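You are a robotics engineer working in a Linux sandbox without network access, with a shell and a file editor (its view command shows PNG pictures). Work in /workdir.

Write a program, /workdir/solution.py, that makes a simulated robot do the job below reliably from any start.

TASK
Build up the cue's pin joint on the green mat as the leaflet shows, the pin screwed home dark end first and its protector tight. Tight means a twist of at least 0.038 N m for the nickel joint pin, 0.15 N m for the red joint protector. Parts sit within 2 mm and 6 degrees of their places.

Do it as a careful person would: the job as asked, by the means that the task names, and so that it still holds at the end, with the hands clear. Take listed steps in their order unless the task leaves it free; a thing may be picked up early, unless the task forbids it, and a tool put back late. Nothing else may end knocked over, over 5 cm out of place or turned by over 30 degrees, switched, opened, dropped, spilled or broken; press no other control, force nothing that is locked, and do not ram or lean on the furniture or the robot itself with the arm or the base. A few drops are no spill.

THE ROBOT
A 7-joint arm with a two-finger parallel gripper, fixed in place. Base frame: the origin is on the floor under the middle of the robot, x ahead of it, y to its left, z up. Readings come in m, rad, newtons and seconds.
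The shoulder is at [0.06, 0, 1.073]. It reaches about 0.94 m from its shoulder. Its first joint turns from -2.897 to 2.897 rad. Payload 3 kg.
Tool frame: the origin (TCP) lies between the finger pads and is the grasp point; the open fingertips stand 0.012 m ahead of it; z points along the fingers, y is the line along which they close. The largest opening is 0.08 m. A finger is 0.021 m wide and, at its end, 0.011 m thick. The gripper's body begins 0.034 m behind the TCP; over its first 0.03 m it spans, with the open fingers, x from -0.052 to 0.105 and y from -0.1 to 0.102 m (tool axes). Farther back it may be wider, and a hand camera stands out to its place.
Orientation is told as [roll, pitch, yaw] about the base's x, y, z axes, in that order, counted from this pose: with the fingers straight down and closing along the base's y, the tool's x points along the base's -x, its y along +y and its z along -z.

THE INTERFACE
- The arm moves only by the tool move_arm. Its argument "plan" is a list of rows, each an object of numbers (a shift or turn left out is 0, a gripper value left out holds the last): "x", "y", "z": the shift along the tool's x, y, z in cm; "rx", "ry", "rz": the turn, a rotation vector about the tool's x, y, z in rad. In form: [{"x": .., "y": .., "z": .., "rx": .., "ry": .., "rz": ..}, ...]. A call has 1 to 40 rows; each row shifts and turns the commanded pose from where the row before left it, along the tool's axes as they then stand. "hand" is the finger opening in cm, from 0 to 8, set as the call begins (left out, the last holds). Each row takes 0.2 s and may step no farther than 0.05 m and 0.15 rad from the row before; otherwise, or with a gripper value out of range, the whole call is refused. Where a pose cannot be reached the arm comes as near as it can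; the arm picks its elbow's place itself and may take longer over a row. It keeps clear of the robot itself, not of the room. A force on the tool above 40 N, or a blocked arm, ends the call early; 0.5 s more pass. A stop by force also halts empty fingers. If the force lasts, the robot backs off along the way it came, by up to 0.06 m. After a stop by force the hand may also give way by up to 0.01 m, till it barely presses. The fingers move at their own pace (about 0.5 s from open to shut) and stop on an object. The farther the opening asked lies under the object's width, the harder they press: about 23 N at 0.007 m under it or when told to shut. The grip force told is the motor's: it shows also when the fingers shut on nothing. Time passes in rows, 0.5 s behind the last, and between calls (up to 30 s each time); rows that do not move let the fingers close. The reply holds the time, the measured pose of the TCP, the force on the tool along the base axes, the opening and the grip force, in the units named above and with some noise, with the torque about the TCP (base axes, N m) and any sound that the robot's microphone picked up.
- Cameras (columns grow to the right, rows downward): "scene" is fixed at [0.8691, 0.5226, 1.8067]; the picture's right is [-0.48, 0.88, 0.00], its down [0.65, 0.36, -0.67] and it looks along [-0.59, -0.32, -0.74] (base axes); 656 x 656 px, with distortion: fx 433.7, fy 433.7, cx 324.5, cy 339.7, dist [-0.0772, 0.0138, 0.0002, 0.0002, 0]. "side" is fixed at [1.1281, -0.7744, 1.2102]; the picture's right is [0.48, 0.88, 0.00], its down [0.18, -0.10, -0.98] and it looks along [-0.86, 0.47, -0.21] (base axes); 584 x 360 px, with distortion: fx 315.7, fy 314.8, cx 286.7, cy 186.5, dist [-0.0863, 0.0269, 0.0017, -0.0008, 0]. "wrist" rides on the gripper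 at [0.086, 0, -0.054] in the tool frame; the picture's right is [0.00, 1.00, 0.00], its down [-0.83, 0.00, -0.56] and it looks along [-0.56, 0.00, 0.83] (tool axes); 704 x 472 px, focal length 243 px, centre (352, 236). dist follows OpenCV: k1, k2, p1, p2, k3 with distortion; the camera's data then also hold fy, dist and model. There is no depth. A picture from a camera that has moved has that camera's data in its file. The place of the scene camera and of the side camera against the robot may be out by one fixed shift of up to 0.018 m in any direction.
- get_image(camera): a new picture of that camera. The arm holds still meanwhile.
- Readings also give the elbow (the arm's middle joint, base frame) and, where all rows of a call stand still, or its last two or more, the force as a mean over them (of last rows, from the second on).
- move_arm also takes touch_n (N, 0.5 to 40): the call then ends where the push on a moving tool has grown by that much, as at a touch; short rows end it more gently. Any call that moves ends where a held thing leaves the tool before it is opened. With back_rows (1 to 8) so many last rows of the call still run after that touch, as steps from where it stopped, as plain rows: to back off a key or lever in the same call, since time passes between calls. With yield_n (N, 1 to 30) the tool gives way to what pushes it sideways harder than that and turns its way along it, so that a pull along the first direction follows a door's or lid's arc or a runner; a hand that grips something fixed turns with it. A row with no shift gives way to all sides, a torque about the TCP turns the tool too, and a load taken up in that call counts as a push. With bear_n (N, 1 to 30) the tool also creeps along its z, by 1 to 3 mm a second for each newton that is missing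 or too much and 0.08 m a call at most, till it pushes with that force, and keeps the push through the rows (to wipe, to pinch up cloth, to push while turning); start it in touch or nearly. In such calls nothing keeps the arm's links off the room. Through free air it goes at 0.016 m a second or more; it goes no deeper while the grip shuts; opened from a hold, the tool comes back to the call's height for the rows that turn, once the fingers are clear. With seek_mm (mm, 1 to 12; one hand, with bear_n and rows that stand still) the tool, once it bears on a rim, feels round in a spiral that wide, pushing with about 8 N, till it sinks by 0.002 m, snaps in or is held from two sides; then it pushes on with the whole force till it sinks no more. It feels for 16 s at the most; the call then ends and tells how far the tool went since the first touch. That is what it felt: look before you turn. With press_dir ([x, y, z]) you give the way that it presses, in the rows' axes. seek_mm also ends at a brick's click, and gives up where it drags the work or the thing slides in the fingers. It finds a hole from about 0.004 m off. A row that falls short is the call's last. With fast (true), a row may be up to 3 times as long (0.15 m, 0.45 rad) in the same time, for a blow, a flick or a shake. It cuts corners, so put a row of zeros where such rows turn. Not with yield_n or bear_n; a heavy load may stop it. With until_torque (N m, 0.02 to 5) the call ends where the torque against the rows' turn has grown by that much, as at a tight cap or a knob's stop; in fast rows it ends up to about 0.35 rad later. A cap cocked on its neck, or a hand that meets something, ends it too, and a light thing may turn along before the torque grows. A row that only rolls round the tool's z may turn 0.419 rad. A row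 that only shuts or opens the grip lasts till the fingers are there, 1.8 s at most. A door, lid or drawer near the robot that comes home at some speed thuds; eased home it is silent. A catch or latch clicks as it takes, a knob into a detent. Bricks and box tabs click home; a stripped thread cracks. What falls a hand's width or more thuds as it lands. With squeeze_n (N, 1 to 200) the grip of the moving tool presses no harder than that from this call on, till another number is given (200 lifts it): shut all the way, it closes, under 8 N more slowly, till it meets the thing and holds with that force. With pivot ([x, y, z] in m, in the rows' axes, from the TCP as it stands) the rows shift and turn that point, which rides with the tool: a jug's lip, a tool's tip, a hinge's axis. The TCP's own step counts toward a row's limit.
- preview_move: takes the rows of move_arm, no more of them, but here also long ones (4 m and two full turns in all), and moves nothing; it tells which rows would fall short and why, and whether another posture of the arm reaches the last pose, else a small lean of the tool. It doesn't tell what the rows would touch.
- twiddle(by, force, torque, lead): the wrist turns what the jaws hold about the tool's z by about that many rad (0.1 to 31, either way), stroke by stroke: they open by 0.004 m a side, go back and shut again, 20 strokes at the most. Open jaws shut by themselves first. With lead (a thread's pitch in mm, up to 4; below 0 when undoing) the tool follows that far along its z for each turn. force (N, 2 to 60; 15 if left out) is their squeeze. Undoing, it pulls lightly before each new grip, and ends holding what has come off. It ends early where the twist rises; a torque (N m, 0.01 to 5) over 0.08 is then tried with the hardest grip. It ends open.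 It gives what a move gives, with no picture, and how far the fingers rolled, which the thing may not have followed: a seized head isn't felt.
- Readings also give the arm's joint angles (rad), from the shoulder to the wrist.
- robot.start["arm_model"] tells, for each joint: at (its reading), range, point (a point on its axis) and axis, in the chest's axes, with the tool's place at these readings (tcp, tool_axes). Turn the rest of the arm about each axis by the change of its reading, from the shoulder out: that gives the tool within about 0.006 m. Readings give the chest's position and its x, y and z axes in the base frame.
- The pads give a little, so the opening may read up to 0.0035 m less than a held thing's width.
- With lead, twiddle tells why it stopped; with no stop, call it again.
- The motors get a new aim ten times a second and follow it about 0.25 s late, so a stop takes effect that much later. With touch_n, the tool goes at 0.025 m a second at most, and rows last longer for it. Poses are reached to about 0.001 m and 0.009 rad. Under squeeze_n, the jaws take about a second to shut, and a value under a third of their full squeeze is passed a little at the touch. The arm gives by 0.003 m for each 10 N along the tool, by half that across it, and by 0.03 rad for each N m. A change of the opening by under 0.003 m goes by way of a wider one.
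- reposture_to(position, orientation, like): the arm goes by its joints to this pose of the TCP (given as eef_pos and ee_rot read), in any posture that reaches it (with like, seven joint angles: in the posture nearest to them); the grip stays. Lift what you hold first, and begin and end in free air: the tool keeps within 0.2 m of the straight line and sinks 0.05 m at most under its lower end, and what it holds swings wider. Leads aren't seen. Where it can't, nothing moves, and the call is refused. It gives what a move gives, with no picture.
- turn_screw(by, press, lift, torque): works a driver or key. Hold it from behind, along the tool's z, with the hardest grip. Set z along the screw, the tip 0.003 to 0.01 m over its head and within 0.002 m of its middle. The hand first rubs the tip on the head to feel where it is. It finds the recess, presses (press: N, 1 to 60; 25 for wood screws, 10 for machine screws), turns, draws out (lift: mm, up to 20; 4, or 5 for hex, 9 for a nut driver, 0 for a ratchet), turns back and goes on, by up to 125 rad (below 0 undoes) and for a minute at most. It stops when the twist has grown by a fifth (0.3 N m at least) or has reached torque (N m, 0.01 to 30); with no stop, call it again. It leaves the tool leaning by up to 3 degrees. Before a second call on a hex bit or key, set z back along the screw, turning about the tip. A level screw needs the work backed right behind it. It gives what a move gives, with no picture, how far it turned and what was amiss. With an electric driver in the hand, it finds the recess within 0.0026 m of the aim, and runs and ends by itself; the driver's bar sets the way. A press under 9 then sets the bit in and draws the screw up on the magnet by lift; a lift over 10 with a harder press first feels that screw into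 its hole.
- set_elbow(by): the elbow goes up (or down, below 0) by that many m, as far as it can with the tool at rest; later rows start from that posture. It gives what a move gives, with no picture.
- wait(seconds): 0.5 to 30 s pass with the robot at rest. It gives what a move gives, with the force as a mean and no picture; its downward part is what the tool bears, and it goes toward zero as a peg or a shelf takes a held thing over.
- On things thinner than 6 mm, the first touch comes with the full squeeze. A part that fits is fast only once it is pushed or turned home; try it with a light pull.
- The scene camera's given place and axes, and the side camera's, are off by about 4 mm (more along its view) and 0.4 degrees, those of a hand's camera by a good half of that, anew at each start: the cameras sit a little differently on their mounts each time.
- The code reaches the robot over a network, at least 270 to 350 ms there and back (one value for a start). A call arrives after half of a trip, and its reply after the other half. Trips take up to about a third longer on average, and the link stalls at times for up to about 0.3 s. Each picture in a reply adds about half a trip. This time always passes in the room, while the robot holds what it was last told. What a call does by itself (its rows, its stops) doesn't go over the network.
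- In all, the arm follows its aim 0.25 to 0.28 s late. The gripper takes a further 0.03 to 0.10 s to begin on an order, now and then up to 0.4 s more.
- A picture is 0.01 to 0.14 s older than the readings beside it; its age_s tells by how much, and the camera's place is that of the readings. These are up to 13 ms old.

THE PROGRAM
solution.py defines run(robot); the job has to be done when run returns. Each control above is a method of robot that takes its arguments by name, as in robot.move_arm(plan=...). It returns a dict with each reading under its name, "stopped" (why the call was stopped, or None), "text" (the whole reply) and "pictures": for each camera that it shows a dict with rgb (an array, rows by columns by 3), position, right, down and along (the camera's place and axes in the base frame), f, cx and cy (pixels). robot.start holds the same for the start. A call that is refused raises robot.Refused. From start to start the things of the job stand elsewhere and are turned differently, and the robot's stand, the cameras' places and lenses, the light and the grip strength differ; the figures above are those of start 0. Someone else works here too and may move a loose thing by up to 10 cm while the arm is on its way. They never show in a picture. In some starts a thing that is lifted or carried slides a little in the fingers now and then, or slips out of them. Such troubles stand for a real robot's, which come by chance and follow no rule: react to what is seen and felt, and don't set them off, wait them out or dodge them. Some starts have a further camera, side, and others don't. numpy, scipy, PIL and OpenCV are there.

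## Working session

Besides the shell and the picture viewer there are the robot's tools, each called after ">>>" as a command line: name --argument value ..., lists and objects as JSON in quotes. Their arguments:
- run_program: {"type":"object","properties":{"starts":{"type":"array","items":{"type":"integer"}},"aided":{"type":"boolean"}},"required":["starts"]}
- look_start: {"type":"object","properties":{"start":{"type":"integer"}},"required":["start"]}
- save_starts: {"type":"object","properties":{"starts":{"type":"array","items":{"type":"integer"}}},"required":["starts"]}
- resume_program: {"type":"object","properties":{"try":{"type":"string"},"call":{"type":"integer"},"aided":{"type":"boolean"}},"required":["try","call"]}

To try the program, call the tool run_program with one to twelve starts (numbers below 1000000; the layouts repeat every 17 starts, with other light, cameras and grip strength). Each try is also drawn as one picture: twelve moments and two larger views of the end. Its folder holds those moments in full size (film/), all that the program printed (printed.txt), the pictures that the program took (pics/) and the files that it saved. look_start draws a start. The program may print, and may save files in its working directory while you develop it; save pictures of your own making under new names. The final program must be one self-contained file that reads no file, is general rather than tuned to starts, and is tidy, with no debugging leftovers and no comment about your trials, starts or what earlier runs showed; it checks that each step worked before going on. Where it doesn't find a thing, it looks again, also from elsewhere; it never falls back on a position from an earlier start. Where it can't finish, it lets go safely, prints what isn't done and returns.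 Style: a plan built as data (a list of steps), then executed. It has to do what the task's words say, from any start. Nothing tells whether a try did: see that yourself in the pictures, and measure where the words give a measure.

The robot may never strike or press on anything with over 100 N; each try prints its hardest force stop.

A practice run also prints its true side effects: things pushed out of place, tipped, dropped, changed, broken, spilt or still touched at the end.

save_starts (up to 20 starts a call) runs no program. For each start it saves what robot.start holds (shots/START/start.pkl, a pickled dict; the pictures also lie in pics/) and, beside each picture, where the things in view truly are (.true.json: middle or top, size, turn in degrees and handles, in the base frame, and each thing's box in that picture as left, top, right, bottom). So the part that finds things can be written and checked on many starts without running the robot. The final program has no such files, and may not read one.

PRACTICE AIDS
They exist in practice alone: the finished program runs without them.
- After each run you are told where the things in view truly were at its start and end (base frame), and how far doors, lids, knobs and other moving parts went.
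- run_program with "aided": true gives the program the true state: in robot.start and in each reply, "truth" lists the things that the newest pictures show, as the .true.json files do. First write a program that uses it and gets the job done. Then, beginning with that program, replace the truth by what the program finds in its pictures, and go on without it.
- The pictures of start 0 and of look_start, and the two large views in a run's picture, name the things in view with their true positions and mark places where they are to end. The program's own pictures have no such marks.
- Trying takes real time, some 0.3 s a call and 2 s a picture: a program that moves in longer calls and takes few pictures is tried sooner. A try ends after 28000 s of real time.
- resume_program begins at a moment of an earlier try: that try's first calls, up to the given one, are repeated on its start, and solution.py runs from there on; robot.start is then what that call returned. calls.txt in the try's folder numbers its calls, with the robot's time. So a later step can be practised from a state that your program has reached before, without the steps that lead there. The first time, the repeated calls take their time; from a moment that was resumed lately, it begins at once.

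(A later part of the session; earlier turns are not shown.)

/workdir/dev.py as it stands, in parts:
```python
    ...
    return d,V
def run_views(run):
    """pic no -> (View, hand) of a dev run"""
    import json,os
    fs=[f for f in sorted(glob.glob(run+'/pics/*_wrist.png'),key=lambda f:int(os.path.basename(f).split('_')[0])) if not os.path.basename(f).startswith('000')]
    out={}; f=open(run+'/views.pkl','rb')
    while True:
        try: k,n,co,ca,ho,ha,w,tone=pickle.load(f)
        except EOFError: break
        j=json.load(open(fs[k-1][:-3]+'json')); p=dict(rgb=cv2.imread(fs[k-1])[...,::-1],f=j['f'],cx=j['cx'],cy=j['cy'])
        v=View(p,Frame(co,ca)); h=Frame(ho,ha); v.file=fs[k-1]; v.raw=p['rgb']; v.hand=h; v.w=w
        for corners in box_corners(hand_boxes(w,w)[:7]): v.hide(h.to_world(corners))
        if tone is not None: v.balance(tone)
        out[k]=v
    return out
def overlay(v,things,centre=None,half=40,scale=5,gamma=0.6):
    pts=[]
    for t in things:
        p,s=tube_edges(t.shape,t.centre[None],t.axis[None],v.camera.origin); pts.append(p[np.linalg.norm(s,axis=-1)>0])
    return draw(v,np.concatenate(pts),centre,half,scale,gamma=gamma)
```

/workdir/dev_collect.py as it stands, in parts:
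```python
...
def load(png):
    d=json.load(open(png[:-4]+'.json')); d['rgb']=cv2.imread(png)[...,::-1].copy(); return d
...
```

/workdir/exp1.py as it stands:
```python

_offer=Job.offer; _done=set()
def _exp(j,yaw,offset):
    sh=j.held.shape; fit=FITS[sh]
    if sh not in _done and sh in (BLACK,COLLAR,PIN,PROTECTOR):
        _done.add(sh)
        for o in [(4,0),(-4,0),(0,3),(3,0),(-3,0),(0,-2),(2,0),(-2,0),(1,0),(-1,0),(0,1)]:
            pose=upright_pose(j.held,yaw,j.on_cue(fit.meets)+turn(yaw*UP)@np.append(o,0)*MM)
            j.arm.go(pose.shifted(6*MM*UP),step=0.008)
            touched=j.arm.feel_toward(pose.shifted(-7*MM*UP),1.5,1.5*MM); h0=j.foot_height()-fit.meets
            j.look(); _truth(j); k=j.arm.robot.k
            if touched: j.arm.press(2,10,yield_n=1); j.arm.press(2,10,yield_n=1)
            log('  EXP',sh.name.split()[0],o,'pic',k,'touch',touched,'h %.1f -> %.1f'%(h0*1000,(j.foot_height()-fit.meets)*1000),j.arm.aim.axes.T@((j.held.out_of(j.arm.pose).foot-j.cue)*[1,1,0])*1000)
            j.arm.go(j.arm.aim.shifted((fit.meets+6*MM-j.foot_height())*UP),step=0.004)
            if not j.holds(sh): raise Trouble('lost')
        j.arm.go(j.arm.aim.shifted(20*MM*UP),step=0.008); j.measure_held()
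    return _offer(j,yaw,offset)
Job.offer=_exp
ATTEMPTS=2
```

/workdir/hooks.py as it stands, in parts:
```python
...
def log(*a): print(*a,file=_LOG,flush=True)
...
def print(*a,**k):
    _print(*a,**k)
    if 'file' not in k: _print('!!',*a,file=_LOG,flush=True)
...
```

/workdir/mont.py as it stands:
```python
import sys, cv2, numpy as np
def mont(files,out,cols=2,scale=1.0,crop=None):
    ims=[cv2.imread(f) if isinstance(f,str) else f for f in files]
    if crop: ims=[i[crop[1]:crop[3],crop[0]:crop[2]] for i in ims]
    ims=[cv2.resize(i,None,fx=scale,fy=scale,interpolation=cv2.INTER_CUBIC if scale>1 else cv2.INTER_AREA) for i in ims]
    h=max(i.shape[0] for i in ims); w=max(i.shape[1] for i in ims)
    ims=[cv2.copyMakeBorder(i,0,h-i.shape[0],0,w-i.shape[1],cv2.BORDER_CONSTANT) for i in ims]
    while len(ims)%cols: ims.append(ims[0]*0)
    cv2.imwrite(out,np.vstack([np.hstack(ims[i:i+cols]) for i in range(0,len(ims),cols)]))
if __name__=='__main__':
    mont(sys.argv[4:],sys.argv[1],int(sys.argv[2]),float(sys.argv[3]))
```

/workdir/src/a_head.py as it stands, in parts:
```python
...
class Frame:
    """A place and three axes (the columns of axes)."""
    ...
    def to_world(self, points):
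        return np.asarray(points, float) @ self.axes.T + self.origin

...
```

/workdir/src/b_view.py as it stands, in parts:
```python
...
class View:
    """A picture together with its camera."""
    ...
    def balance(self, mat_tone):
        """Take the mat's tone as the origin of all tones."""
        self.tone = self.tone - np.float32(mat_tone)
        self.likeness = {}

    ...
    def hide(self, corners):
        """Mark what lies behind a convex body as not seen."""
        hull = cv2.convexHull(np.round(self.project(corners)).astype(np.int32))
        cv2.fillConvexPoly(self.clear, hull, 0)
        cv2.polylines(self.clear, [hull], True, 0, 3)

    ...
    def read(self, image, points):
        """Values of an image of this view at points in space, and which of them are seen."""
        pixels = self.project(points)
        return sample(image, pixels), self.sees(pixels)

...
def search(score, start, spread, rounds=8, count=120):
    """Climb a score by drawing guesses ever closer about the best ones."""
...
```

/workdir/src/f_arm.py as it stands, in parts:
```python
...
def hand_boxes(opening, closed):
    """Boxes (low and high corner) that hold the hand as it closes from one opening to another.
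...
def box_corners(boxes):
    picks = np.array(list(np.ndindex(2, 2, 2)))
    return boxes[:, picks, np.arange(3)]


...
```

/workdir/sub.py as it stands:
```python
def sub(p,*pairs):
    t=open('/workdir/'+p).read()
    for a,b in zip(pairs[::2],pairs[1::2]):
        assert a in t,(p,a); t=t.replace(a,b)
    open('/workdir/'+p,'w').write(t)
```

```bash
cd /workdir && for s in 11 19 27; do echo == $s; grep -v "^    #" runs/022_start$s/log.txt | grep -v "TRUE\|^   [a-z]" | cut -c1-130 | awk '/EXP/{printf "%s %s%s %s>%s | ", $2,$3,$4,$10,$12; e=1; next} {if(e)print ""; e=0; print}' | grep -v "CLOSE\|SINK\|HELD" | head -70; done
```

```text
== 11
STEP find the green mat real 0 cpu 0
STEP find the parts real 13 cpu 4
STEP put on the black joint ring real 95 cpu 25
  POSE [146.8 521.1 752.9] yaw 0.43 lean -0 w 36 low 1 cost 2.6 room 5.0
  ONE pic 14 black [147.1 521.8 742.4] tilt 0 sc 0.69 err [0.1 0.8 0.4] ttilt 0 moved [0.3 0.7 0. ]
  POSE [239.3 753.2 805. ] yaw 0.24 lean 0 w 32 low 0 cost 0.0 room 5.0
  ONE pic 15 black [238.1 752.6 852.5] tilt 2 sc 0.62 err [-0.9 -0.4  1.5] ttilt 0 moved [-0.8 -1.1  0. ]
black (4,0) 1.9>1.7 | black (-4,0) 2.3>2.3 | black (0,3) 2.4>2.3 | black (3,0) 0.5>0.6 | black (-3,0) 0.7>0.6 | black (0,-2) 0.5>0.1 | black (2,0) 0.6>0.5 | black (-2,0) 0.8>-15.1 | black (1,0) 0.7>0.5 | black (-1,0) -1.6>-17.8 | black (0,1) -0.6>0.5 | 
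  ONE pic 27 black [238.  753.  848.9] tilt 1 sc 0.62 err [-0.  -1.   0.9] ttilt 1 moved [-0.7  0.4 -0. ]
  OFFER black [0. 0.] False foot 90.8 [ 0.3 -0.2]
  ONE pic 28 black [239.6 751.7 832.6] tilt 2 sc 0.63 err [ 0.6 -2.3  1.6] ttilt 0 moved [-0.1 -1.4  0. ]
  OFFER black [1.7 0. ] False foot 90.3 [-1.1  0.5]
  OFFER black [-1.7  0. ] True foot 53.9 [ 2.2 -0.8]
  CHECK pic 30 black [240.1 753.5 793.5] tilt 0 sc 0.48 err [ 0.1  0.5 -0.5] ttilt 0 off [ 0.8  0.3 -0.9]
STEP put on the purple stitch ring real 368 cpu 28
  POSE [165.9 678.7 752.9] yaw 0.42 lean -0 w 37 low 1 cost 0.9 room 5.0
  ONE pic 33 purple [165.9 677.2 743.4] tilt 0 sc 0.66 err [-0.1 -0.8  0.4] ttilt 0 moved [-0.  -1.5  0. ]
  POSE [239.3 753.2 809. ] yaw 0.24 lean 0 w 33 low 0 cost 0.0 room 5.0
  ONE pic 34 purple [238.9 757.1 854.7] tilt 5 sc 0.40 err [-0.1  3.1 -2.3] ttilt 1 moved [-0.8  3.7  0. ]
  OFFER purple [0. 0.] False foot 86.7 [-0.3  0. ]
  ONE pic 35 purple [238.2 753.1 830.3] tilt 1 sc 0.52 err [ 0.2  3.1 -2.7] ttilt 0 moved [-0.6 -0.4 -0. ]
  OFFER purple [1.7 0. ] True foot 53.8 [1.3 2. ]
  CHECK pic 37 purple [240.1 753.4 799. ] tilt 0 sc 0.37 err [0.1 0.4 0. ] ttilt 0 off [ 0.9  0.2 -0.5]
STEP put on the brass joint ring real 457 cpu 29
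  POSE [217.4 548.  752.9] yaw 0.28 lean -0 w 37 low 1 cost 2.6 room 5.0
  ONE pic 40 brass [217.8 547.7 742.4] tilt 0 sc 0.69 err [-0.2 -0.3  0.4] ttilt 0 moved [ 0.5 -0.4  0. ]
  POSE [239.3 753.2 815. ] yaw 0.24 lean 0 w 33 low 0 cost 0.0 room 5.0
  ONE pic 41 brass [239.2 753.3 854.1] tilt 1 sc 0.58 err [-0.8  1.3 -0.9] ttilt 0 moved [-0.   1.7  0. ]
  OFFER brass [0. 0.] True foot 61.2 [1.2 1.8]
  CHECK pic 43 brass [238.5 752.9 805.7] tilt 0 sc 0.33 err [-1.5 -0.1  1.7] ttilt 0 off [-0.7 -0.3  1.3]
STEP put on the cream collar real 525 cpu 31
  POSE [273.9 682.6 752.9] yaw 0.04 lean -0 w 37 low 1 cost 0.1 room 5.0
  ONE pic 46 cream [273.9 680.4 748.4] tilt 0 sc 0.74 err [-0.1 -1.6  0.4] ttilt 0 moved [ 0.  -2.2  0. ]
!! put on the cream collar: the hand met something on its way down
STEP let go real 550 cpu 32
STEP put on the cream collar real 552 cpu 32
SURVEY pic 51 station [239.3 753.6 740.4] cue [239.3 753.2 740.5] board [  -0.2 -150.6   -0. ] mount [ 86.   -0.6 -53. ]
  POSE [273.5 682.3 752.9] yaw 1.09 lean -0 w 37 low 1 cost 0.2 room -0.5
  ONE pic 54 cream [274.8 681.8 748.4] tilt 0 sc 0.73 err [ 0.8 -0.2  0.4] ttilt 0 moved [ 1.3 -0.5  0. ]
  POSE [239.3 753.2 819. ] yaw 0.24 lean 0 w 33 low 0 cost 0.0 room 5.0
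  ONE pic 55 cream [239.6 749.5 860.4] tilt 3 sc 0.39 err [ 0.6 -4.5  3.4] ttilt 0 moved [ 0.2 -3.5  0. ]
cream (4,0) 4.8>4.7 | cream (-4,0) 2.3>-8.8 | cream (0,3) 3.9>4.0 | cream (3,0) 4.9>4.8 | cream (-3,0) 4.3>3.8 | cream (0,-2) 5.5>5.6 | cream (2,0) 4.6>4.6 | cream (-2,0) 3.9>4.3 | cream (1,0) 3.6>4.4 | cream (-1,0) 4.4>3.7 | cream (0,1) 3.8>4.1 | 
  ONE pic 67 cream [237.1 752.5 855.9] tilt 1 sc 0.39 err [ 1.1 -3.5  3.9] ttilt 3 moved [ 0.2  0.  -0. ]
  OFFER cream [0. 0.] False foot 93.4 [-0.2 -0.3]
  ONE pic 68 cream [240.8 750.4 841.2] tilt 4 sc 0.42 err [ 1.8 -5.6  3.2] ttilt 3 moved [ 1.9 -1.9 -0. ]
  OFFER cream [1.7 0. ] False foot 94.7 [1.1 2.3]
  OFFER cream [-1.7  0. ] False foot 94.3 [ 0.4 -1.3]
  OFFER cream [0.  1.6] False foot 94.9 [-2.5 -1.7]
  OFFER cream [ 0.  -1.6] False foot 94.7 [ 2. -1.]
  ONE pic 69 cream [242.9 751.9 842.6] tilt 1 sc 0.40 err [ 2.9 -7.1  3.6] ttilt 7 moved [ 1.8 -0.3  0. ]
  OFFER cream [3.3 0. ] False foot 92.7 [0.4 4.8]
  OFFER cream [-3.3  0. ] False foot 93.5 [-0.4 -3.2]
  OFFER cream [1.8 1.8] False foot 93.6 [-1.5  1. ]
  OFFER cream [-1.8 -1.8] False foot 95.1 [ 1.7 -1. ]
  OFFER cream [ 1.8 -1.8] False foot 95.2 [2.5 2.4]
  OFFER cream [-1.8  1.8] False foot 93.8 [-3.3 -3. ]
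!! put on the cream collar: the cream joint collar does not go on
STEP let go real 853 cpu 45
!! Not done: put on the cream collar; put in the pin, dark end first; screw the pin home; tighten the pin; put on the protector; s
END real 868 cpu 45
== 19
STEP find the green mat real 0 cpu 0
STEP find the parts real 13 cpu 2
STEP put on the black joint ring real 95 cpu 24
  POSE [409.2 553.2 752.1] yaw 0.56 lean -0 w 36 low 1 cost 1.5 room -0.9
  ONE pic 14 black [409.1 552.9 742.3] tilt 1 sc 0.66 err [-0.9 -0.1  0.3] ttilt 0 moved [-0.2 -0.3  0. ]
  POSE [389.9 653.1 803.6] yaw 0.21 lean 0 w 32 low 0 cost 0.0 room 5.0
  ONE pic 15 black [389.5 651.2 854.1] tilt 2 sc 0.61 err [-0.5 -1.8  2.1] ttilt 1 moved [-0.8 -2.2  0. ]
black (4,0) 4.2>4.0 | black (-4,0) 3.1>2.9 | black (0,3) 3.0>3.3 | black (3,0) 3.1>3.0 | black (-3,0) 1.8>-8.3 | black (0,-2) 2.3>2.3 | black (2,0) 3.4>3.4 | black (-2,0) -7.5>-7.5 | black (1,0) 2.3>2.3 | black (-1,0) -3.9>-21.4 | black (0,1) 2.0>1.7 | 
  ONE pic 27 black [388.7 652.8 848.7] tilt 2 sc 0.61 err [-1.3 -1.2  0.7] ttilt 1 moved [-0.1  0.1 -0. ]
  OFFER black [0. 0.] False foot 92.1 [-0.3  1.4]
  ONE pic 28 black [389.4 653.9 834. ] tilt 1 sc 0.59 err [-1.6 -2.1  2. ] ttilt 1 moved [-0.7 -0.4 -0. ]
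  OFFER black [1.7 0. ] False foot 91.5 [0.1 0.7]
  OFFER black [-1.7  0. ] False foot 91.8 [-0.5 -1.8]
  OFFER black [0.  1.6] False foot 91.6 [-0.9  1.8]
  OFFER black [ 0.  -1.6] False foot 91.1 [1.  0.1]
  ONE pic 29 black [390.6 652.7 832.9] tilt 1 sc 0.60 err [-1.4 -2.3  0.9] ttilt 0 moved [-0.2  0.4  0. ]
  OFFER black [3.3 0. ] False foot 92.2 [-0.1  2. ]
  OFFER black [-3.3  0. ] True foot 54.9 [-1.4 -1.9]
  CHECK pic 31 black [390.  653.9 792.5] tilt 0 sc 0.48 err [-0.   0.9 -1.5] ttilt 0 off [ 0.1  0.8 -1.2]
STEP put on the purple stitch ring real 415 cpu 28
  POSE [230.4 560.9 751.9] yaw 1.08 lean -0 w 37 low 1 cost 2.1 room 5.0
  ONE pic 34 purple [231.  560.  742.4] tilt 0 sc 0.65 err [-1.   1.  -0.6] ttilt 0 moved [-0.8  0.5  0. ]
  POSE [390.5 655.1 808.3] yaw 0.21 lean 0 w 33 low 0 cost 0.0 room 5.0
  ONE pic 35 purple [388.9 654.  855.7] tilt 4 sc 0.54 err [-0.1  2.   0.7] ttilt 0 moved [-1.2 -0.7  0. ]
  OFFER purple [0. 0.] True foot 55.4 [1.2 0.9]
  CHECK pic 37 purple [390.5 652.6 798.8] tilt 0 sc 0.38 err [ 0.5 -0.4 -0.2] ttilt 0 off [ 0.5 -0.6  0. ]
STEP put on the brass joint ring real 496 cpu 29
  POSE [313.5 454.1 752.7] yaw 0.51 lean 2 w 37 low 1 cost 1.9 room 5.0
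  ONE pic 40 brass [313.8 453.7 743.9] tilt 2 sc 0.69 err [-0.2 -2.3  1.9] ttilt 0 moved [ 0.3 -2.4  0. ]
  POSE [389.5 651.5 812.7] yaw 0.21 lean 0 w 33 low 0 cost 0.0 room 5.0
  ONE pic 41 brass [390.3 653.2 855.7] tilt 1 sc 0.50 err [-0.7 -1.8  1.7] ttilt 2 moved [0.2 1.1 0. ]
  OFFER brass [0. 0.] False foot 89.8 [ 0.  -0.1]
  ONE pic 42 brass [389.5 652.3 831.3] tilt 3 sc 0.58 err [-0.5 -1.7  1.3] ttilt 4 moved [-0.3  0.1  0. ]
  OFFER brass [1.7 0. ] False foot 92.0 [-0.6  1.3]
  OFFER brass [-1.7  0. ] True foot 63.1 [-0.5 -0.8]
  CHECK pic 44 brass [389.7 652.8 804.3] tilt 0 sc 0.36 err [-0.3 -0.2  0.3] ttilt 0 off [-0.2 -0.3  0.5]
STEP put on the cream collar real 597 cpu 31
  POSE [505.  442.  751.9] yaw 0.53 lean -0 w 37 low 1 cost 0.1 room 5.0
  ONE pic 47 cream [504.8 443.6 747.4] tilt 0 sc 0.75 err [-0.2  1.6 -0.6] ttilt 0 moved [-0.2  1.6  0. ]
!! put on the cream collar: the hand met something on its way down
STEP let go real 617 cpu 32
STEP put on the cream collar real 620 cpu 32
SURVEY pic 52 station [389.7 653.3 739.4] cue [389.9 653.1 739.8] board [   0.1 -150.1   -0. ] mount [ 81.6   0.  -52.2]
  POSE [504.6 442.1 752.3] yaw 1.31 lean 0 w 37 low 1 cost 0.4 room 1.5
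  ONE pic 55 cream [505.1 441.3 748.9] tilt 0 sc 0.75 err [ 0.1 -0.7  0.9] ttilt 0 moved [ 0.5 -0.8  0. ]
  POSE [389.9 653.2 817.2] yaw 0.21 lean -0 w 33 low 0 cost 0.0 room 5.0
  ONE pic 56 cream [388.9 651.6 859.3] tilt 4 sc 0.43 err [-1.1 -0.4  0.3] ttilt 1 moved [-0.9  0.1  0. ]
cream (4,0) 1.5>1.7 | cream (-4,0) 0.9>0.9 | cream (0,3) 0.7>0.7 | cream (3,0) 0.6>0.6 | cream (-3,0) 2.0>-0.9 | cream (0,-2) 0.9>0.9 | cream (2,0) 0.7>0.6 | cream (-2,0) 1.3>-6.0 | cream (1,0) 0.5>-0.5 | cream (-1,0) -0.3>-15.1 | cream (0,1) -1.0>-15.1 | 
  ONE pic 68 cream [389.1 652.5 852.7] tilt 1 sc 0.42 err [-0.9 -0.5 -0.3] ttilt 0 moved [-0.3 -0.3 -0. ]
  OFFER cream [0. 0.] True foot 66.3 [-0.6 -0.1]
  CHECK pic 70 cream [389.8 653.7 812.6] tilt 0 sc 0.50 err [-0.2  0.7 -1.4] ttilt 0 off [-0.1  0.5 -1.2]
STEP put in the pin, dark end first real 861 cpu 42
  POSE [470.5 502.7 798.4] yaw 0.42 lean -0 w 23 low 0 cost 0.0 room 5.0
  ONE pic 73 nickel [470.7 502.4 786.4] tilt 0 sc 0.52 err [-0.3 -0.6 -1.6] ttilt 0 moved [ 0.2 -0.3  0. ]
  POSE [389.9 653.1 843. ] yaw 0.21 lean 0 w 19 low 0 cost 0.0 room 5.0
  ONE pic 74 pin's [389.6 653.8 864.4] tilt 3 sc 0.65 moved [ 0.1 -0.1 -0. ]
nickel (4,0) 0.0>0.0 | nickel (-4,0) -0.4>-0.4 | nickel (0,3) -0.6>-0.6 | nickel (3,0) 0.3>0.3 | nickel (-3,0) -0.8>-0.8 | nickel (0,-2) -2.0>-1.1 | nickel (2,0) -1.6>-1.6 | nickel (-2,0) 0.2>0.2 | nickel (1,0) -1.2>-1.2 | nickel (-1,0) -3.3>-19.3 | nickel (0,1) -2.6>-12.5 | 
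  ONE pic 86 pin's [390.5 653.8 859.4] tilt 2 sc 0.66 moved [ 0.  -0.1  0. ]
  OFFER nickel [0. 0.] True foot 55.9 [-1.2 -0. ]
  CHECK pic 88 nickel [389.9 653.8 829.8] tilt 0 sc 0.50 err [-0.1  0.8 -3.2] ttilt 0 off [-0.1  0.6 -1.1]
STEP screw the pin home real 1059 cpu 45
  CHECK pic 90 nickel [389.8 653.2 818.8] tilt 0 sc 0.48 err [-0.2  0.2 -3.2] ttilt 0 off [-0.2  0.  -1.9]
STEP tighten the pin real 1163 cpu 45
STEP put on the protector real 1174 cpu 45
  POSE [302.5 563.  764.9] yaw 0.41 lean -0 w 36 low 0 cost 0.0 room 5.0
  ONE pic 93 red [302.4 563.4 762.9] tilt 0 sc 0.74 err [-0.6  0.4 -1.1] ttilt 0 moved [-0.1  0.4  0. ]
  POSE [389.9 653.1 858.5] yaw 0.21 lean 0 w 32 low 0 cost 0.0 room 5.0
  ONE pic 94 red [389.6 652.9 911.3] tilt 1 sc 0.65 err [-0.4  1.9 -1.7] ttilt 0 moved [ 0.   0.9 -0. ]
red (4,0) -0.1>-4.7 | red (-4,0) 1.4>1.4 | red (0,3) 2.5>2.4 | red (3,0) -2.9>-13.9 | red (-3,0) 2.1>2.1 | red (0,-2) -1.2>-8.9 | red (2,0) -5.3>-21.1 | red (-2,0) 1.6>1.5 | red (1,0) -3.0>-17.5 | red (-1,0) 2.4>-1.7 | red (0,1) -2.3>-14.7 | 
  ONE pic 106 red [390.9 655.8 907.3] tilt 5 sc 0.68 err [ 0.9  2.8 -1.7] ttilt 1 moved [0.7 1.7 0. ]
== 27
STEP find the green mat real 0 cpu 0
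STEP find the parts real 14 cpu 4
STEP put on the black joint ring real 95 cpu 25
  POSE [399.4 507.2 752.1] yaw 0.85 lean -0 w 29 low 1 cost 3.9 room 0.9
  ONE pic 14 black [398.8 508.2 741.6] tilt 0 sc 0.72 err [-0.2  0.2 -0.4] ttilt 0 moved [-0.6  1.1  0. ]
  POSE [390.6 603.  804.2] yaw 0.24 lean 0 w 32 low 0 cost 0.0 room 5.0
  ONE pic 15 black [391.1 603.8 853. ] tilt 3 sc 0.67 err [ 1.1  1.8 -1. ] ttilt 0 moved [-0.1  0.8  0. ]
black (4,0) -0.7>-0.8 | black (-4,0) 0.0>-0.1 | black (0,3) 0.2>0.1 | black (3,0) 0.7>0.7 | black (-3,0) 0.7>0.6 | black (0,-2) 0.5>0.5 | black (2,0) -1.1>-3.1 | black (-2,0) 0.3>0.4 | black (1,0) -0.9>-1.3 | black (-1,0) -0.3>-0.3 | black (0,1) 0.0>-3.5 | 
  ONE pic 27 black [389.3 603.8 848.9] tilt 0 sc 0.70 err [-0.7  0.8 -1.1] ttilt 0 moved [-0.1  0.2  0. ]
  OFFER black [0. 0.] False foot 88.3 [0.  0.9]
  ONE pic 28 black [390.1 602.3 830.3] tilt 1 sc 0.66 err [ 0.1  0.3 -0.7] ttilt 1 moved [-0.5 -0.6 -0. ]
  OFFER black [1.7 0. ] False foot 87.5 [0.7 1.4]
  OFFER black [-1.7  0. ] False foot 89.9 [ 0.2 -1.2]
  OFFER black [0.  1.6] False foot 88.0 [-0.8  1.3]
  OFFER black [ 0.  -1.6] False foot 88.5 [-0.1 -0.4]
  ONE pic 29 black [390.8 603.2 830. ] tilt 2 sc 0.66 err [ 0.8  1.2 -1. ] ttilt 1 moved [-0.1  0.3 -0. ]
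  OFFER black [3.3 0. ] False foot 89.3 [-0.2  2.1]
  OFFER black [-3.3  0. ] False foot 90.0 [-1.1 -2.4]
  OFFER black [1.8 1.8] False foot 89.2 [-1.2  2. ]
  OFFER black [-1.8 -1.8] False foot 90.6 [ 0.9 -2.7]
  OFFER black [ 1.8 -1.8] False foot 88.5 [2.2 2.1]
  OFFER black [-1.8  1.8] False foot 88.6 [-2.4 -1.2]
!! put on the black joint ring: the black joint ring does not go on
STEP let go real 429 cpu 28
STEP put on the black joint ring real 453 cpu 28
SURVEY pic 34 station [390.5 603.7 739.6] cue [390.6 603.  739.7] board [   0.3 -150.8   -0. ] mount [ 83.3   1.5 -52.4]
  POSE [399.4 508.2 752.1] yaw 0.85 lean -0 w 29 low 1 cost 3.9 room 0.8
  ONE pic 37 black [398.  508.2 741.6] tilt 0 sc 0.70 err [-1.   0.2 -0.4] ttilt 0 moved [-1.5 -0.  -0. ]
  POSE [390.6 603.  804.2] yaw 0.24 lean -0 w 32 low 0 cost 0.0 room 5.0
  ONE pic 38 black [391.4 603.5 852.9] tilt 3 sc 0.69 err [ 0.4  1.5 -1.1] ttilt 0 moved [0.2 1.  0. ]
  OFFER black [0. 0.] False foot 88.5 [0.1 0.2]
  ONE pic 39 black [390.3 602.6 830.3] tilt 2 sc 0.68 err [-0.7  0.6 -0.7] ttilt 3 moved [-0.9 -0.4 -0. ]
  OFFER black [1.7 0. ] False foot 87.3 [-0.9  0.9]
  OFFER black [-1.7  0. ] True foot 51.4 [-0.7  0.9]
  CHECK pic 41 black [390.8 603.2 792.8] tilt 0 sc 0.56 err [ 0.8  0.2 -1.2] ttilt 0 off [ 0.3  0.3 -0.8]
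STEP put on the purple stitch ring real 594 cpu 46
  POSE [246.4 399.7 752.1] yaw 0.17 lean -0 w 37 low 1 cost 0.9 room 5.0
  ONE pic 44 purple [246.3 399.6 742.6] tilt 0 sc 0.70 err [ 0.3  0.6 -0.4] ttilt 0 moved [-0.1 -0.1 -0. ]
  POSE [390.6 603.  808.2] yaw 0.24 lean 0 w 33 low 0 cost 0.0 room 5.0
  ONE pic 45 purple [389.8 604.5 855.7] tilt 4 sc 0.57 err [-0.2  1.5 -0.3] ttilt 0 moved [ 0.2  0.7 -0. ]
  OFFER purple [0. 0.] False foot 88.6 [0.5 1.6]
  ONE pic 46 purple [391.4 603.9 830.7] tilt 2 sc 0.56 err [ 1.4  1.9 -0.3] ttilt 3 moved [ 0.7 -0.2  0. ]
  OFFER purple [1.7 0. ] False foot 87.8 [-0.5  0.5]
  OFFER purple [-1.7  0. ] False foot 90.7 [ 0.9 -3.5]
  OFFER purple [0.  1.6] False foot 87.6 [-1.2  1.5]
  OFFER purple [ 0.  -1.6] False foot 90.6 [ 1.8 -2.1]
  ONE pic 47 purple [392.9 601.  832.9] tilt 3 sc 0.59 err [ 1.9  1.  -0.1] ttilt 1 moved [0.3 0.  0. ]
  OFFER purple [3.3 0. ] False foot 88.4 [-0.3  2.8]
  OFFER purple [-3.3  0. ] False foot 89.4 [-0.4 -3.7]
  OFFER purple [1.8 1.8] True foot 56.8 [-0.7  2.3]
  CHECK pic 49 purple [390.  602.3 798.8] tilt 0 sc 0.44 err [-0.  -0.7 -0.2] ttilt 0 off [-0.6 -0.7  0.2]
STEP put on the brass joint ring real 708 cpu 47
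  POSE [535.5 513.9 752.1] yaw 0.22 lean -0 w 37 low 1 cost 2.6 room 5.0
  ONE pic 52 brass [534.2 514.  741.6] tilt 0 sc 0.07 err [-0.8 -0.  -0.4] ttilt 0 moved [-1.3  0.1 -0. ]
!! put on the brass joint ring: the brass joint ring is no longer where it was
STEP let go real 722 cpu 48
STEP put on the brass joint ring real 724 cpu 48
SURVEY pic 57 station [390.5 603.7 739.6] cue [390.6 603.  739.7] board [  -0.7 -150.9   -0. ] mount [ 83.3   1.5 -52.4]
  POSE [527.4 571.7 752.1] yaw 0.42 lean 0 w 37 low 1 cost 2.6 room 5.0
  ONE pic 60 brass [527.4 570.7 741.6] tilt 0 sc 0.75 err [ 0.4 -0.3 -0.4] ttilt 0 moved [ 0. -1. -0.]
  POSE [390.6 603.  814.2] yaw 0.24 lean 0 w 33 low 0 cost 0.0 room 5.0
  ONE pic 61 brass [391.5 605.4 854.3] tilt 4 sc 0.61 err [ 0.5  1.4 -0.7] ttilt 1 moved [-0.1  1.7 -0. ]
  OFFER brass [0. 0.] True foot 62.1 [0.1 0.2]
  CHECK pic 63 brass [390.4 602.5 804.7] tilt 0 sc 0.41 err [ 0.4 -0.5  0.7] ttilt 0 off [-0.2 -0.5  1. ]
STEP put on the cream collar real 813 cpu 61
  POSE [438.9 519.6 752.1] yaw 0.37 lean -0 w 37 low 1 cost 0.0 room 5.0
  ONE pic 66 cream [438.4 518.6 747.6] tilt 0 sc 0.75 err [ 0.4 -0.4 -0.4] ttilt 0 moved [-0.5 -1.   0. ]
  POSE [390.6 603.  818.2] yaw 0.24 lean 0 w 33 low 0 cost 0.0 room 5.0
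  ONE pic 67 cream [391.  604.  858.9] tilt 1 sc 0.56 err [ 0.   1.  -1.1] ttilt 0 moved [0.4 1.8 0. ]
cream (4,0) 0.5>0.5 | cream (-4,0) -0.5>-0.5 | cream (0,3) -0.1>-0.6 | cream (3,0) 0.4>0.4 | cream (-3,0) 0.5>0.5 | cream (0,-2) -0.2>0.3 | cream (2,0) -1.5>-11.0 | cream (-2,0) 0.6>0.6 | cream (1,0) -1.2>-16.1 | cream (-1,0) -0.5>0.3 | cream (0,1) -1.3>-11.0 | 
```

```bash
cd /workdir && for s in 11 19; do echo == $s; grep -B5 "^!! put on the cream collar: the hand" runs/022_start$s/log.txt | cut -c1-170; done; for s in 11 19 27; do echo == $s; grep -A3 -B1 "touch_n=2 " runs/022_start$s/log.txt | cut -c1-150 | awk '/^--/{print ""; next} {for(i=1;i<=NF;i++) if($i=="p") printf "%s %s", ($2 ~ /mv/ ? $3:""), $(i+3); if($0~/TOUCH/) printf "(T%s)", $(NF-1); printf " | "}'; echo; grep -A2 "POSE.*low 0\|ONE" runs/022_start$s/log.txt | grep -m12 "TRUE" | cut -c1-50 | tr '\n' ' '; done
```

```text
== 11
    #205 mv15 t435 p 274.3 682.1 876.9 r 0.00 -0.00 1.31 F -0.5 0.2 0.1 M 0.01 w 37.1 g 0 
    #206 mv20 touch_n=4 t440 p 273.7 681.3 782.4 r 0.00 -0.00 1.31 F -0.3 0.1 -0.5 M -0.01 w 37.1 g 0 
  ONE pic 46 cream [273.9 680.4 748.4] tilt 0 sc 0.74 err [-0.1 -1.6  0.4] ttilt 0 moved [ 0.  -2.2  0. ]
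    #208 mv2 t442 p 274.4 679.8 782.8 r 0.00 -0.00 1.31 F -0.2 -0.8 0.4 M 0.00 w 37.1 g 0 
    #209 mv7 touch_n=4 t444 p 273.2 680.7 756.5 r 0.00 -0.00 1.31 F -0.5 -0.3 -0.1 M 0.02 w 37.1 g 0 stopped in row 7: TOUCH
!! put on the cream collar: the hand met something on its way down
== 19
    #227 mv12 t486 p 504.5 441.6 873.5 r 0.00 -0.01 1.31 F 0.8 0.5 -0.1 M -0.01 w 36.8 g 0 
    #228 mv20 touch_n=4 t490 p 505.6 442.9 781.8 r 0.00 -0.00 1.31 F -0.4 -0.1 0.7 M 0.02 w 36.8 g 0 
  ONE pic 47 cream [504.8 443.6 747.4] tilt 0 sc 0.75 err [-0.2  1.6 -0.6] ttilt 0 moved [-0.2  1.6  0. ]
    #230 mv2 t492 p 504.3 445.1 781.3 r 0.00 -0.00 1.31 F 0.6 -0.6 0.3 M -0.02 w 36.8 g 0 
    #231 mv7 touch_n=4 t494 p 505.1 443.6 767.9 r 0.00 -0.01 1.31 F 0.3 -0.6 0.7 M 0.06 w 36.8 g 0 stopped in row 5: TOUCH
!! put on the cream collar: the hand met something on its way down
== 11
touch_n=4 756.5 | touch_n=2 752.4(T5:) | t98 754.0 | hand=0 754.0 | t103 875.9 | 
touch_n=4 755.0 | touch_n=2 752.6(T5:) | t308 751.2 | hand=0 751.1 | t312 875.8 | 
touch_n=4 757.3 | touch_n=2 752.1(T6:) | t383 752.3 | hand=0 752.4 | t388 875.0 | 
touch_n=4 757.3 | touch_n=2 757.1(T2:) | t508 757.2 | hand=0 758.1 | t512 875.7 | 
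  TRUE in hand [ 0.5  0.2 11.6] tilt 0 centre [0.2   TRUE in hand [-0.7  1.2 12.1] tilt 1 centre [0.2   TRUE in hand [-0.2  0.6 12.8] tilt 0 centre [0.2   TRUE in hand [-0.2  1.2  7.1] tilt 1 centre [0.2   TRUE in hand [-0.4  1.   6.7] tilt 0 centre [0.2   TRUE in hand [-0.5 -0.2  9.9] tilt 0 centre [0.2   TRUE in hand [-1.1 -0.7  7.5] tilt 0 centre [0.2   TRUE in hand [-0.4  1.   8.3] tilt 3 centre [0.2   TRUE in hand [0.6 0.  8.6] tilt 3 centre [0.239,   TRUE in hand [-0.8  1.3  9.4] tilt 7 centre [0.2 == 19
touch_n=4 755.4 | touch_n=2 753.6(T3:) | t100 753.7 | hand=0 753.7 | t105 876.4 | 
touch_n=4 754.1 | touch_n=2 751.8(T4:) | t344 751.8 | hand=0 752.5 | t350 875.3 | 
touch_n=4 756.0 | touch_n=2 751.5(T5:) | t413 751.5 | hand=0 751.5 | t418 879.7 | 
touch_n=4 755.6 | touch_n=2 752.3(T5:) | t557 752.3 | hand=0 752.3 | t562 875.0 | 
  TRUE in hand [ 0.3  1.1 12.1] tilt 1 centre [0.3   TRUE in hand [ 0.1 -0.3 10.3] tilt 1 centre [0.3   TRUE in hand [ 0.6 -1.  11.8] tilt 1 centre [0.3   TRUE in hand [ 0.9 -0.6 10.8] tilt 0 centre [0.3   TRUE in hand [ 4.8 -0.3 10.3] tilt 0 centre [0.3   TRUE in hand [-5.3 -0.3 10.9] tilt 2 centre [0.3   TRUE in hand [-3.8  0.2 10.6] tilt 4 centre [0.3   TRUE in hand [0.5 0.3 3.2] tilt 1 centre [0.39,    TRUE in hand [-0.4 -0.7  2.6] tilt 0 centre [0.3   TRUE in hand [ 1.2 -0.6  9.1] tilt 0 centre [0.3   TRUE in hand [0.9 2.3 9.2] tilt 0 centre [0.389,   TRUE in hand [ 0.9 -0.3 -0.4] tilt 0 centre [0.3 == 27
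touch_n=4 756.0 | touch_n=2 753.0(T6:) | t97 753.0 | hand=0 753.0 | t102 873.1 | 
touch_n=4 757.6 | touch_n=2 752.6(T6:) | t403 752.6 | hand=0 752.6 | t408 875.4 | 
touch_n=4 755.8 | touch_n=2 751.8(T5:) | t488 751.8 | hand=0 751.8 | t493 874.6 | 
touch_n=4 756.5 | touch_n=2 751.5(T5:) | t666 751.5 | hand=0 751.5 | t671 875.7 | 
touch_n=4 755.4 | touch_n=2 752.9(T5:) | t728 752.9 | hand=0 752.9 | t733 873.7 | 
  TRUE in hand [1.6 0.8 9.9] tilt 0 centre [0.39,    TRUE in hand [-0.4 -1.1  9.5] tilt 0 centre [0.3   TRUE in hand [1.  0.1 9.5] tilt 1 centre [0.39,    TRUE in hand [0.5 0.3 9.7] tilt 1 centre [0.39,    TRUE in hand [ 0.6 -0.2  9.8] tilt 0 centre [0.3   TRUE in hand [ 0.  -0.6  9.7] tilt 3 centre [0.3   TRUE in hand [-0.  -1.1  9.8] tilt 0 centre [0.3   TRUE in hand [2.  0.3 9.9] tilt 3 centre [0.39,    TRUE in hand [0.5 1.1 9.8] tilt 1 centre [0.391,   TRUE in hand [-0.5  0.  10. ] tilt 1 centre [0.3   TRUE in hand [-0.7 -0.1  2.4] tilt 0 centre [0.3   TRUE in hand [-1.  -0.2  5.1] tilt 0 centre [0.3 
```

```bash
cd /workdir && sed -n '/STEP screw the pin home/,$p' runs/022_start19/log.txt | grep -v "TRUE" | awk '/EXP red/{e=1} /STEP screw the prot/{e=0} /STEP put on the prot/{e=1} !e' | cut -c1-330 | sed 's/ r [-0-9.]* [-0-9.]* / r /'
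```

```text
STEP screw the pin home real 1059 cpu 45
    #438 mv3 hand=2.5 t919 p 403.3 628.1 899.9 r 2.00 F 0.1 0.2 -0.0 M 0.00 w 25.1 g 0 
    #439 mv4 t920 p 390.4 652.6 899.3 r 1.88 F -0.2 0.5 0.1 M 0.02 w 25.1 g 0 
    #440 mv10 touch_n=4 t923 p 390.6 652.2 857.2 r 1.88 F 0.0 0.2 0.8 M -0.01 w 25.1 g 0 
    #441 mv10 hand=0 yield_n=1.5 t926 p 390.4 652.2 857.4 r 1.88 F -0.8 -0.4 0.0 M -0.01 w 8.4 g 25 
    #442 twiddle by=15 force=15 torque=0.06 lead=2.54 t976 p 389.4 653.6 851.9 r -0.56 F -0.1 -0.1 0.1 M -0.02 w 15.9 g 0 fingers rolled: 14.992 | strokes: 6
    #443 twiddle by=15 force=15 torque=0.06 lead=2.54 t1028 p 389.8 652.4 847.4 r 1.96 F 0.1 0.0 -0.2 M 0.04 w 16.0 g 0 fingers rolled: 10.036 | strokes: 6 | stopped: the twist at the wrist rose to the torque asked for
    #444 mv6 t1030 p 390.0 653.5 901.1 r 1.96 F -0.2 -0.1 0.6 M 0.03 w 16.0 g 0 
    #445 mv15 t1034 p 371.4 630.3 900.7 r 0.90 F 0.1 0.5 0.1 M 0.02 w 16.0 g 0 
    #447 mv15 t1038 p 403.0 626.1 899.4 r 2.00 F 0.3 0.0 0.2 M 0.01 w 16.0 g 0 
  CHECK pic 90 nickel [389.8 653.2 818.8] tilt 0 sc 0.48 err [-0.2  0.2 -3.2] ttilt 0 off [-0.2  0.  -1.9]
STEP tighten the pin real 1163 cpu 45
    #449 mv3 hand=2.5 t1041 p 403.0 626.1 899.4 r 2.00 F 0.2 -0.1 0.2 M -0.01 w 24.7 g 0 
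    #450 mv4 t1042 p 390.9 653.9 898.8 r 1.88 F -0.5 0.3 -1.2 M 0.03 w 24.7 g 0 
    #451 mv12 touch_n=4 t1046 p 390.6 654.3 848.7 r 1.88 F -0.1 0.3 0.6 M -0.01 w 24.7 g 0 
    #452 mv10 hand=0 yield_n=1.5 t1049 p 390.5 654.2 848.8 r 1.88 F -0.5 -0.2 0.3 M -0.02 w 8.7 g 25 
    #453 mv40 until_torque=0.06 t1050 p 390.5 654.2 848.8 r 1.86 F 1.1 0.1 -0.3 M -0.07 w 8.7 g 25 stopped in row 3: the torque grew by the amount asked
    #454 mv3 hand=2.5 t1052 p 390.5 654.2 848.7 r 1.86 F -0.1 -0.2 -0.1 M -0.01 w 24.6 g 0 
    #455 mv6 t1054 p 389.7 654.6 898.6 r 1.86 F -0.1 0.5 -0.4 M -0.01 w 24.6 g 0 
STEP screw the protector home real 1438 cpu 48
    #555 mv3 hand=3.78 t1260 p 401.6 626.4 909.3 r 2.00 F -0.1 -0.1 -0.0 M -0.02 w 38.2 g 0 
    #556 mv4 t1261 p 388.9 653.0 910.0 r 1.89 F 0.3 0.1 -0.1 M 0.01 w 38.2 g 0 
    #557 mv12 touch_n=4 t1265 p 388.9 653.6 857.2 r 1.89 F -1.3 -0.6 0.0 M 0.00 w 38.2 g 0 
    #558 mv10 hand=0 yield_n=1.5 t1268 p 389.0 653.6 857.2 r 1.89 F 0.4 0.3 0.2 M -0.03 w 21.7 g 24 
    #559 twiddle by=15 force=15 torque=0.2 lead=2.54 t1317 p 389.6 653.2 851.6 r -0.56 F 0.1 -0.2 -0.1 M -0.01 w 34.4 g 0 fingers rolled: 14.992 | strokes: 6
    #560 twiddle by=15 force=15 torque=0.2 lead=2.54 t1378 p 390.5 653.0 848.4 r 1.71 F 0.1 -0.1 0.0 M 0.00 w 34.1 g 0 fingers rolled: 9.844 | strokes: 7 | stopped: the twist at the wrist rose to the torque asked for
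    #561 mv7 t1381 p 390.7 652.3 911.0 r 1.70 F 0.0 1.4 0.7 M -0.02 w 34.1 g 0 
    #562 mv13 t1384 p 372.8 632.3 910.9 r 0.90 F 0.0 -0.1 -0.3 M -0.01 w 34.1 g 0 
    #564 mv15 t1389 p 401.5 627.3 911.5 r 2.00 F 0.2 0.2 -0.1 M 0.00 w 34.1 g 0 
  CHECK pic 110 red [389.9 653.6 845.2] tilt 0 sc 0.73 err [-0.1  0.6 -1.8] ttilt 0 off [-0.   0.4 -1. ]
STEP tighten the protector real 1574 cpu 49
    #566 mv3 hand=3.78 t1391 p 401.4 627.4 911.5 r 2.00 F -0.3 0.0 -0.2 M -0.02 w 37.9 g 0 
    #567 mv4 t1393 p 389.7 652.2 910.5 r 1.88 F -0.6 0.1 -0.3 M -0.01 w 37.9 g 0 
    #568 mv14 touch_n=4 t1396 p 389.4 653.1 847.0 r 1.88 F 0.3 -0.1 0.1 M -0.02 w 37.9 g 0 
    #569 mv10 hand=0 yield_n=1.5 t1400 p 389.5 653.1 847.1 r 1.88 F 0.3 0.1 -0.0 M -0.01 w 21.1 g 25 
    #570 mv40 until_torque=0.2 t1402 p 389.5 653.1 847.1 r 1.82 F 0.0 -1.2 0.9 M -0.02 w 21.1 g 25 stopped in row 6: the torque grew by the amount asked
    #571 mv3 hand=3.78 t1403 p 389.6 653.1 847.1 r 1.82 F -0.0 0.2 -0.1 M 0.03 w 37.2 g 0 
    #572 mv7 t1406 p 389.4 652.5 912.0 r 1.82 F 0.3 0.8 0.3 M -0.04 w 37.2 g 0 
STEP take the hand away real 1587 cpu 49
    #573 mv7 t1408 p 390.2 534.4 990.2 r 1.82 F 0.7 0.0 0.1 M -0.02 w 37.2 g 0 
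!! The pin joint is built.
END real 1589 cpu 49
```

```bash
cd /workdir
python - <<'E'
exec(open('/workdir/dev.py').read())
import re
ims=[]
for s in (19,27):
    V=run_views('runs/022_start%d'%s); L=[l for l in open('runs/022_start%d/log.txt'%s) if 'EXP' in l]
    for i in ((0,7,11,20) if s==19 else (22,31,33,41)):
        k=int(re.search(r'pic (\d+)',L[i]).group(1)); print(L[i].strip()[:70])
        im=np.ascontiguousarray(V[k].raw[165:345,292:412,::-1]); ims.append(cv2.resize((255*(im/255.)**.75).astype(np.uint8),None,fx=3.5,fy=3.5,interpolation=cv2.INTER_CUBIC))
mont(ims,'v/m.png',4,1) if 0 else cv2.imwrite('v/m.png',np.vstack([np.hstack(ims[:4]),np.hstack(ims[4:])]))
E
```

```text
bash:  4439 Killed                     python - <<'E'
exec(open('/workdir/dev.py').read())
import re
ims=[]
for s in (19,27):
    V=run_views('runs/022_start%d'%s); L=[l for l in open('runs/022_start%d/log.txt'%s) if 'EXP' in l]
    for i in ((0,7,11,20) if s==19 else (22,31,33,41)):
        k=int(re.search(r'pic (\d+)',L[i]).group(1)); print(L[i].strip()[:70])
        im=np.ascontiguousarray(V[k].raw[165:345,292:412,::-1]); ims.append(cv2.resize((255*(im/255.)**.75).astype(np.uint8),None,fx=3.5,fy=3.5,interpolation=cv2.INTER_CUBIC))
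mont(ims,'v/m.png',4,1) if 0 else cv2.imwrite('v/m.png',np.vstack([np.hstack(ims[:4]),np.hstack(ims[4:])]))
E
```

View /workdir/v/m.png

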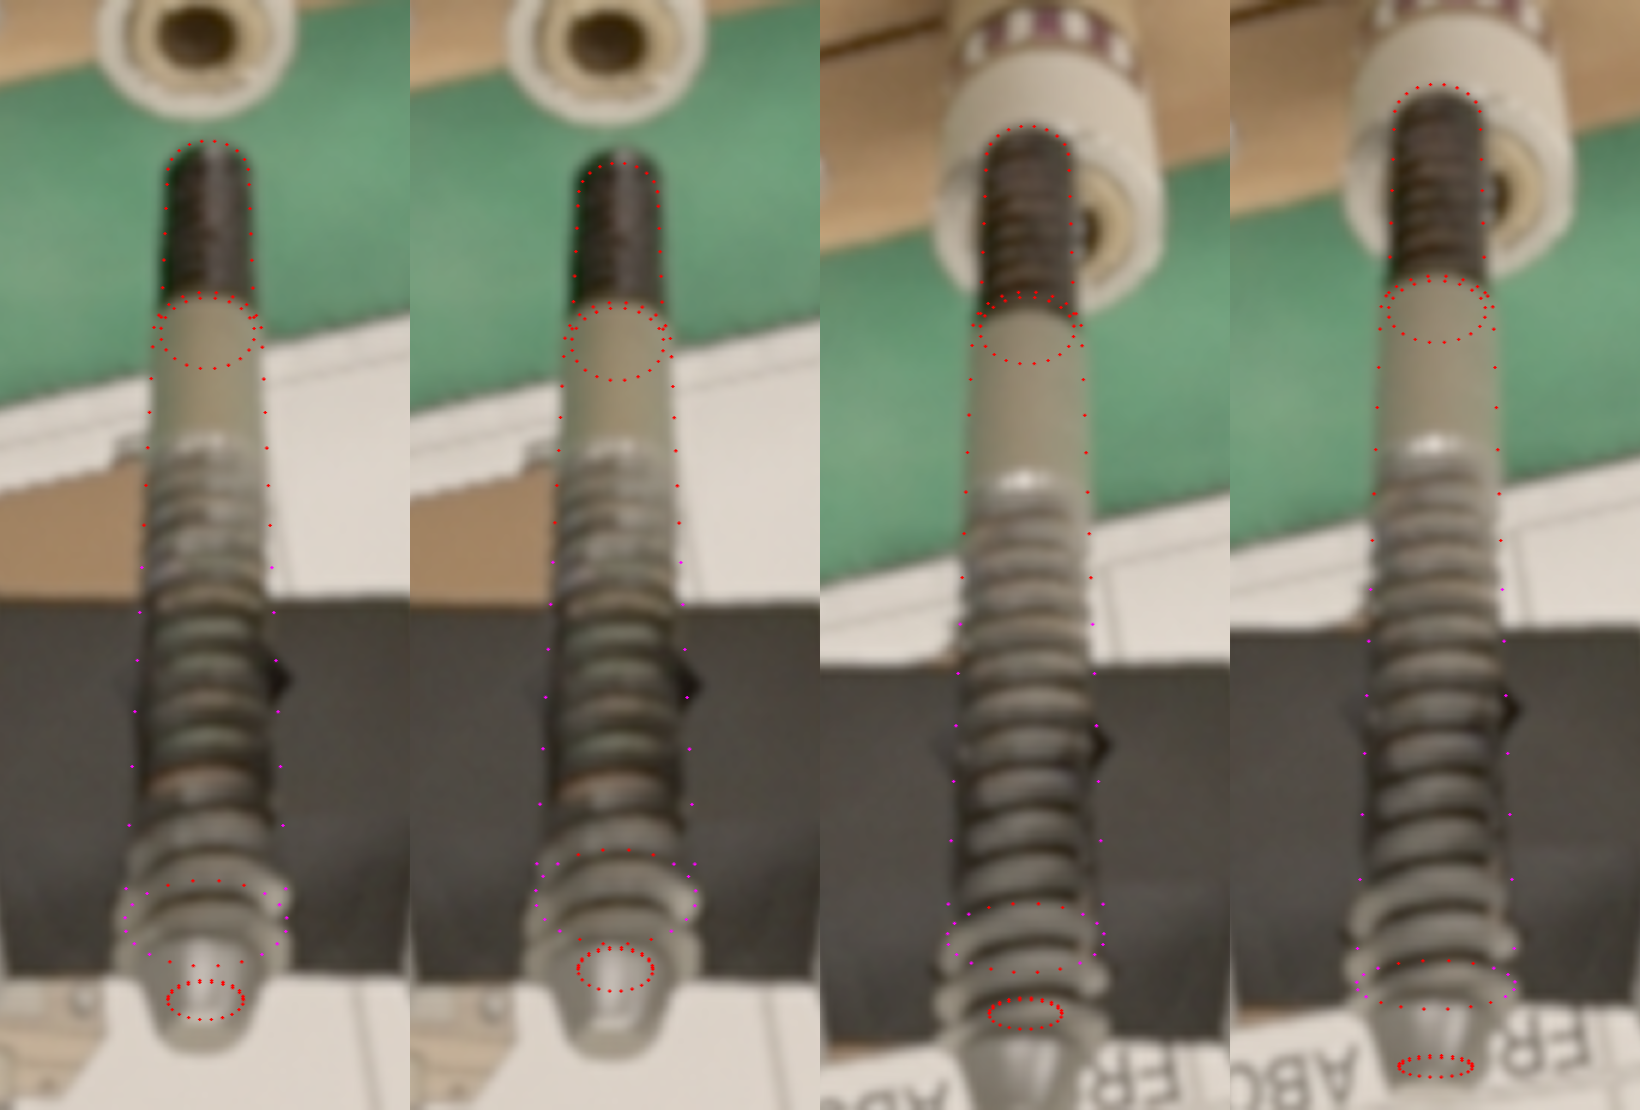

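```bash
cd /workdir && free -m | head -2; cat /sys/fs/cgroup/memory.max 2>/dev/null; python - <<'E'
t=open('dev.py').read(); a=t.index('def run_views'); b=t.index('def overlay')
t=t[:a]+'''class run_views:
    """pic no -> View of a dev run (lazy)"""
    def __init__(s,run):
        import os
        s.fs=[f for f in sorted(glob.glob(run+'/pics/*_wrist.png'),key=lambda f:int(os.path.basename(f).split('_')[0])) if not os.path.basename(f).startswith('000')]
        s.d={}; f=open(run+'/views.pkl','rb')
        while True:
            try: r=pickle.load(f)
            except EOFError: break
            s.d[r[0]]=r
    def __getitem__(s,k):
        import json
        k,n,co,ca,ho,ha,w,tone=s.d[k]; fs=s.fs
        j=json.load(open(fs[k-1][:-3]+'json')); p=dict(rgb=cv2.imread(fs[k-1])[...,::-1],f=j['f'],cx=j['cx'],cy=j['cy'])
        v=View(p,Frame(co,ca)); h=Frame(ho,ha); v.file=fs[k-1]; v.raw=p['rgb']; v.hand=h; v.w=w
        for corners in box_corners(hand_boxes(w,w)[:7]): v.hide(h.to_world(corners))
        if tone is not None: v.balance(tone)
        return v
'''+t[b:]
open('dev.py','w').write(t)
E
rm v/m.png; python - <<'E'
exec(open('/workdir/dev.py').read())
import re
ims=[]
for s in (19,27):
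    V=run_views('runs/022_start%d'%s); L=[l for l in open('runs/022_start%d/log.txt'%s) if 'EXP' in l]
    for i in ((0,6,11,19) if s==19 else (22,30,34,37)):
        k=int(re.search(r'pic (\d+)',L[i]).group(1)); print(L[i].strip()[:70])
        im=np.ascontiguousarray(V[k].raw[175:335,292:412,::-1]); ims.append(cv2.resize((255*(im/255.)**.75).astype(np.uint8),None,fx=3,fy=3,interpolation=cv2.INTER_CUBIC))
cv2.imwrite('v/m.png',np.vstack([np.hstack(ims[:4]),np.hstack(ims[4:])]))
E
```

```text
               total        used        free      shared  buff/cache   available
Mem:            3991         254        3828          13          65        3737
EXP black (4, 0) pic 16 touch True h 4.2 -> 4.0 [-5.3 -0.7  0.1]
EXP black (2, 0) pic 22 touch True h 3.4 -> 3.4 [-2.5  0.4  0.1]
EXP cream (4, 0) pic 57 touch True h 1.5 -> 1.7 [-1.8 -1.   0. ]
EXP cream (1, 0) pic 65 touch True h 0.5 -> -0.5 [-0.2 -0.1  0. ]
EXP nickel (4, 0) pic 86 touch True h 0.4 -> 0.4 [-3.6 -0.5 -0.1]
EXP nickel (1, 0) pic 94 touch True h -0.8 -> -0.4 [ 0.1 -0.7  0. ]
EXP red (-4, 0) pic 109 touch True h 2.5 -> 2.5 [ 3.6 -0.5 -0.2]
EXP red (-3, 0) pic 112 touch True h 3.4 -> 3.3 [ 2.7  0.6 -0.2]
```

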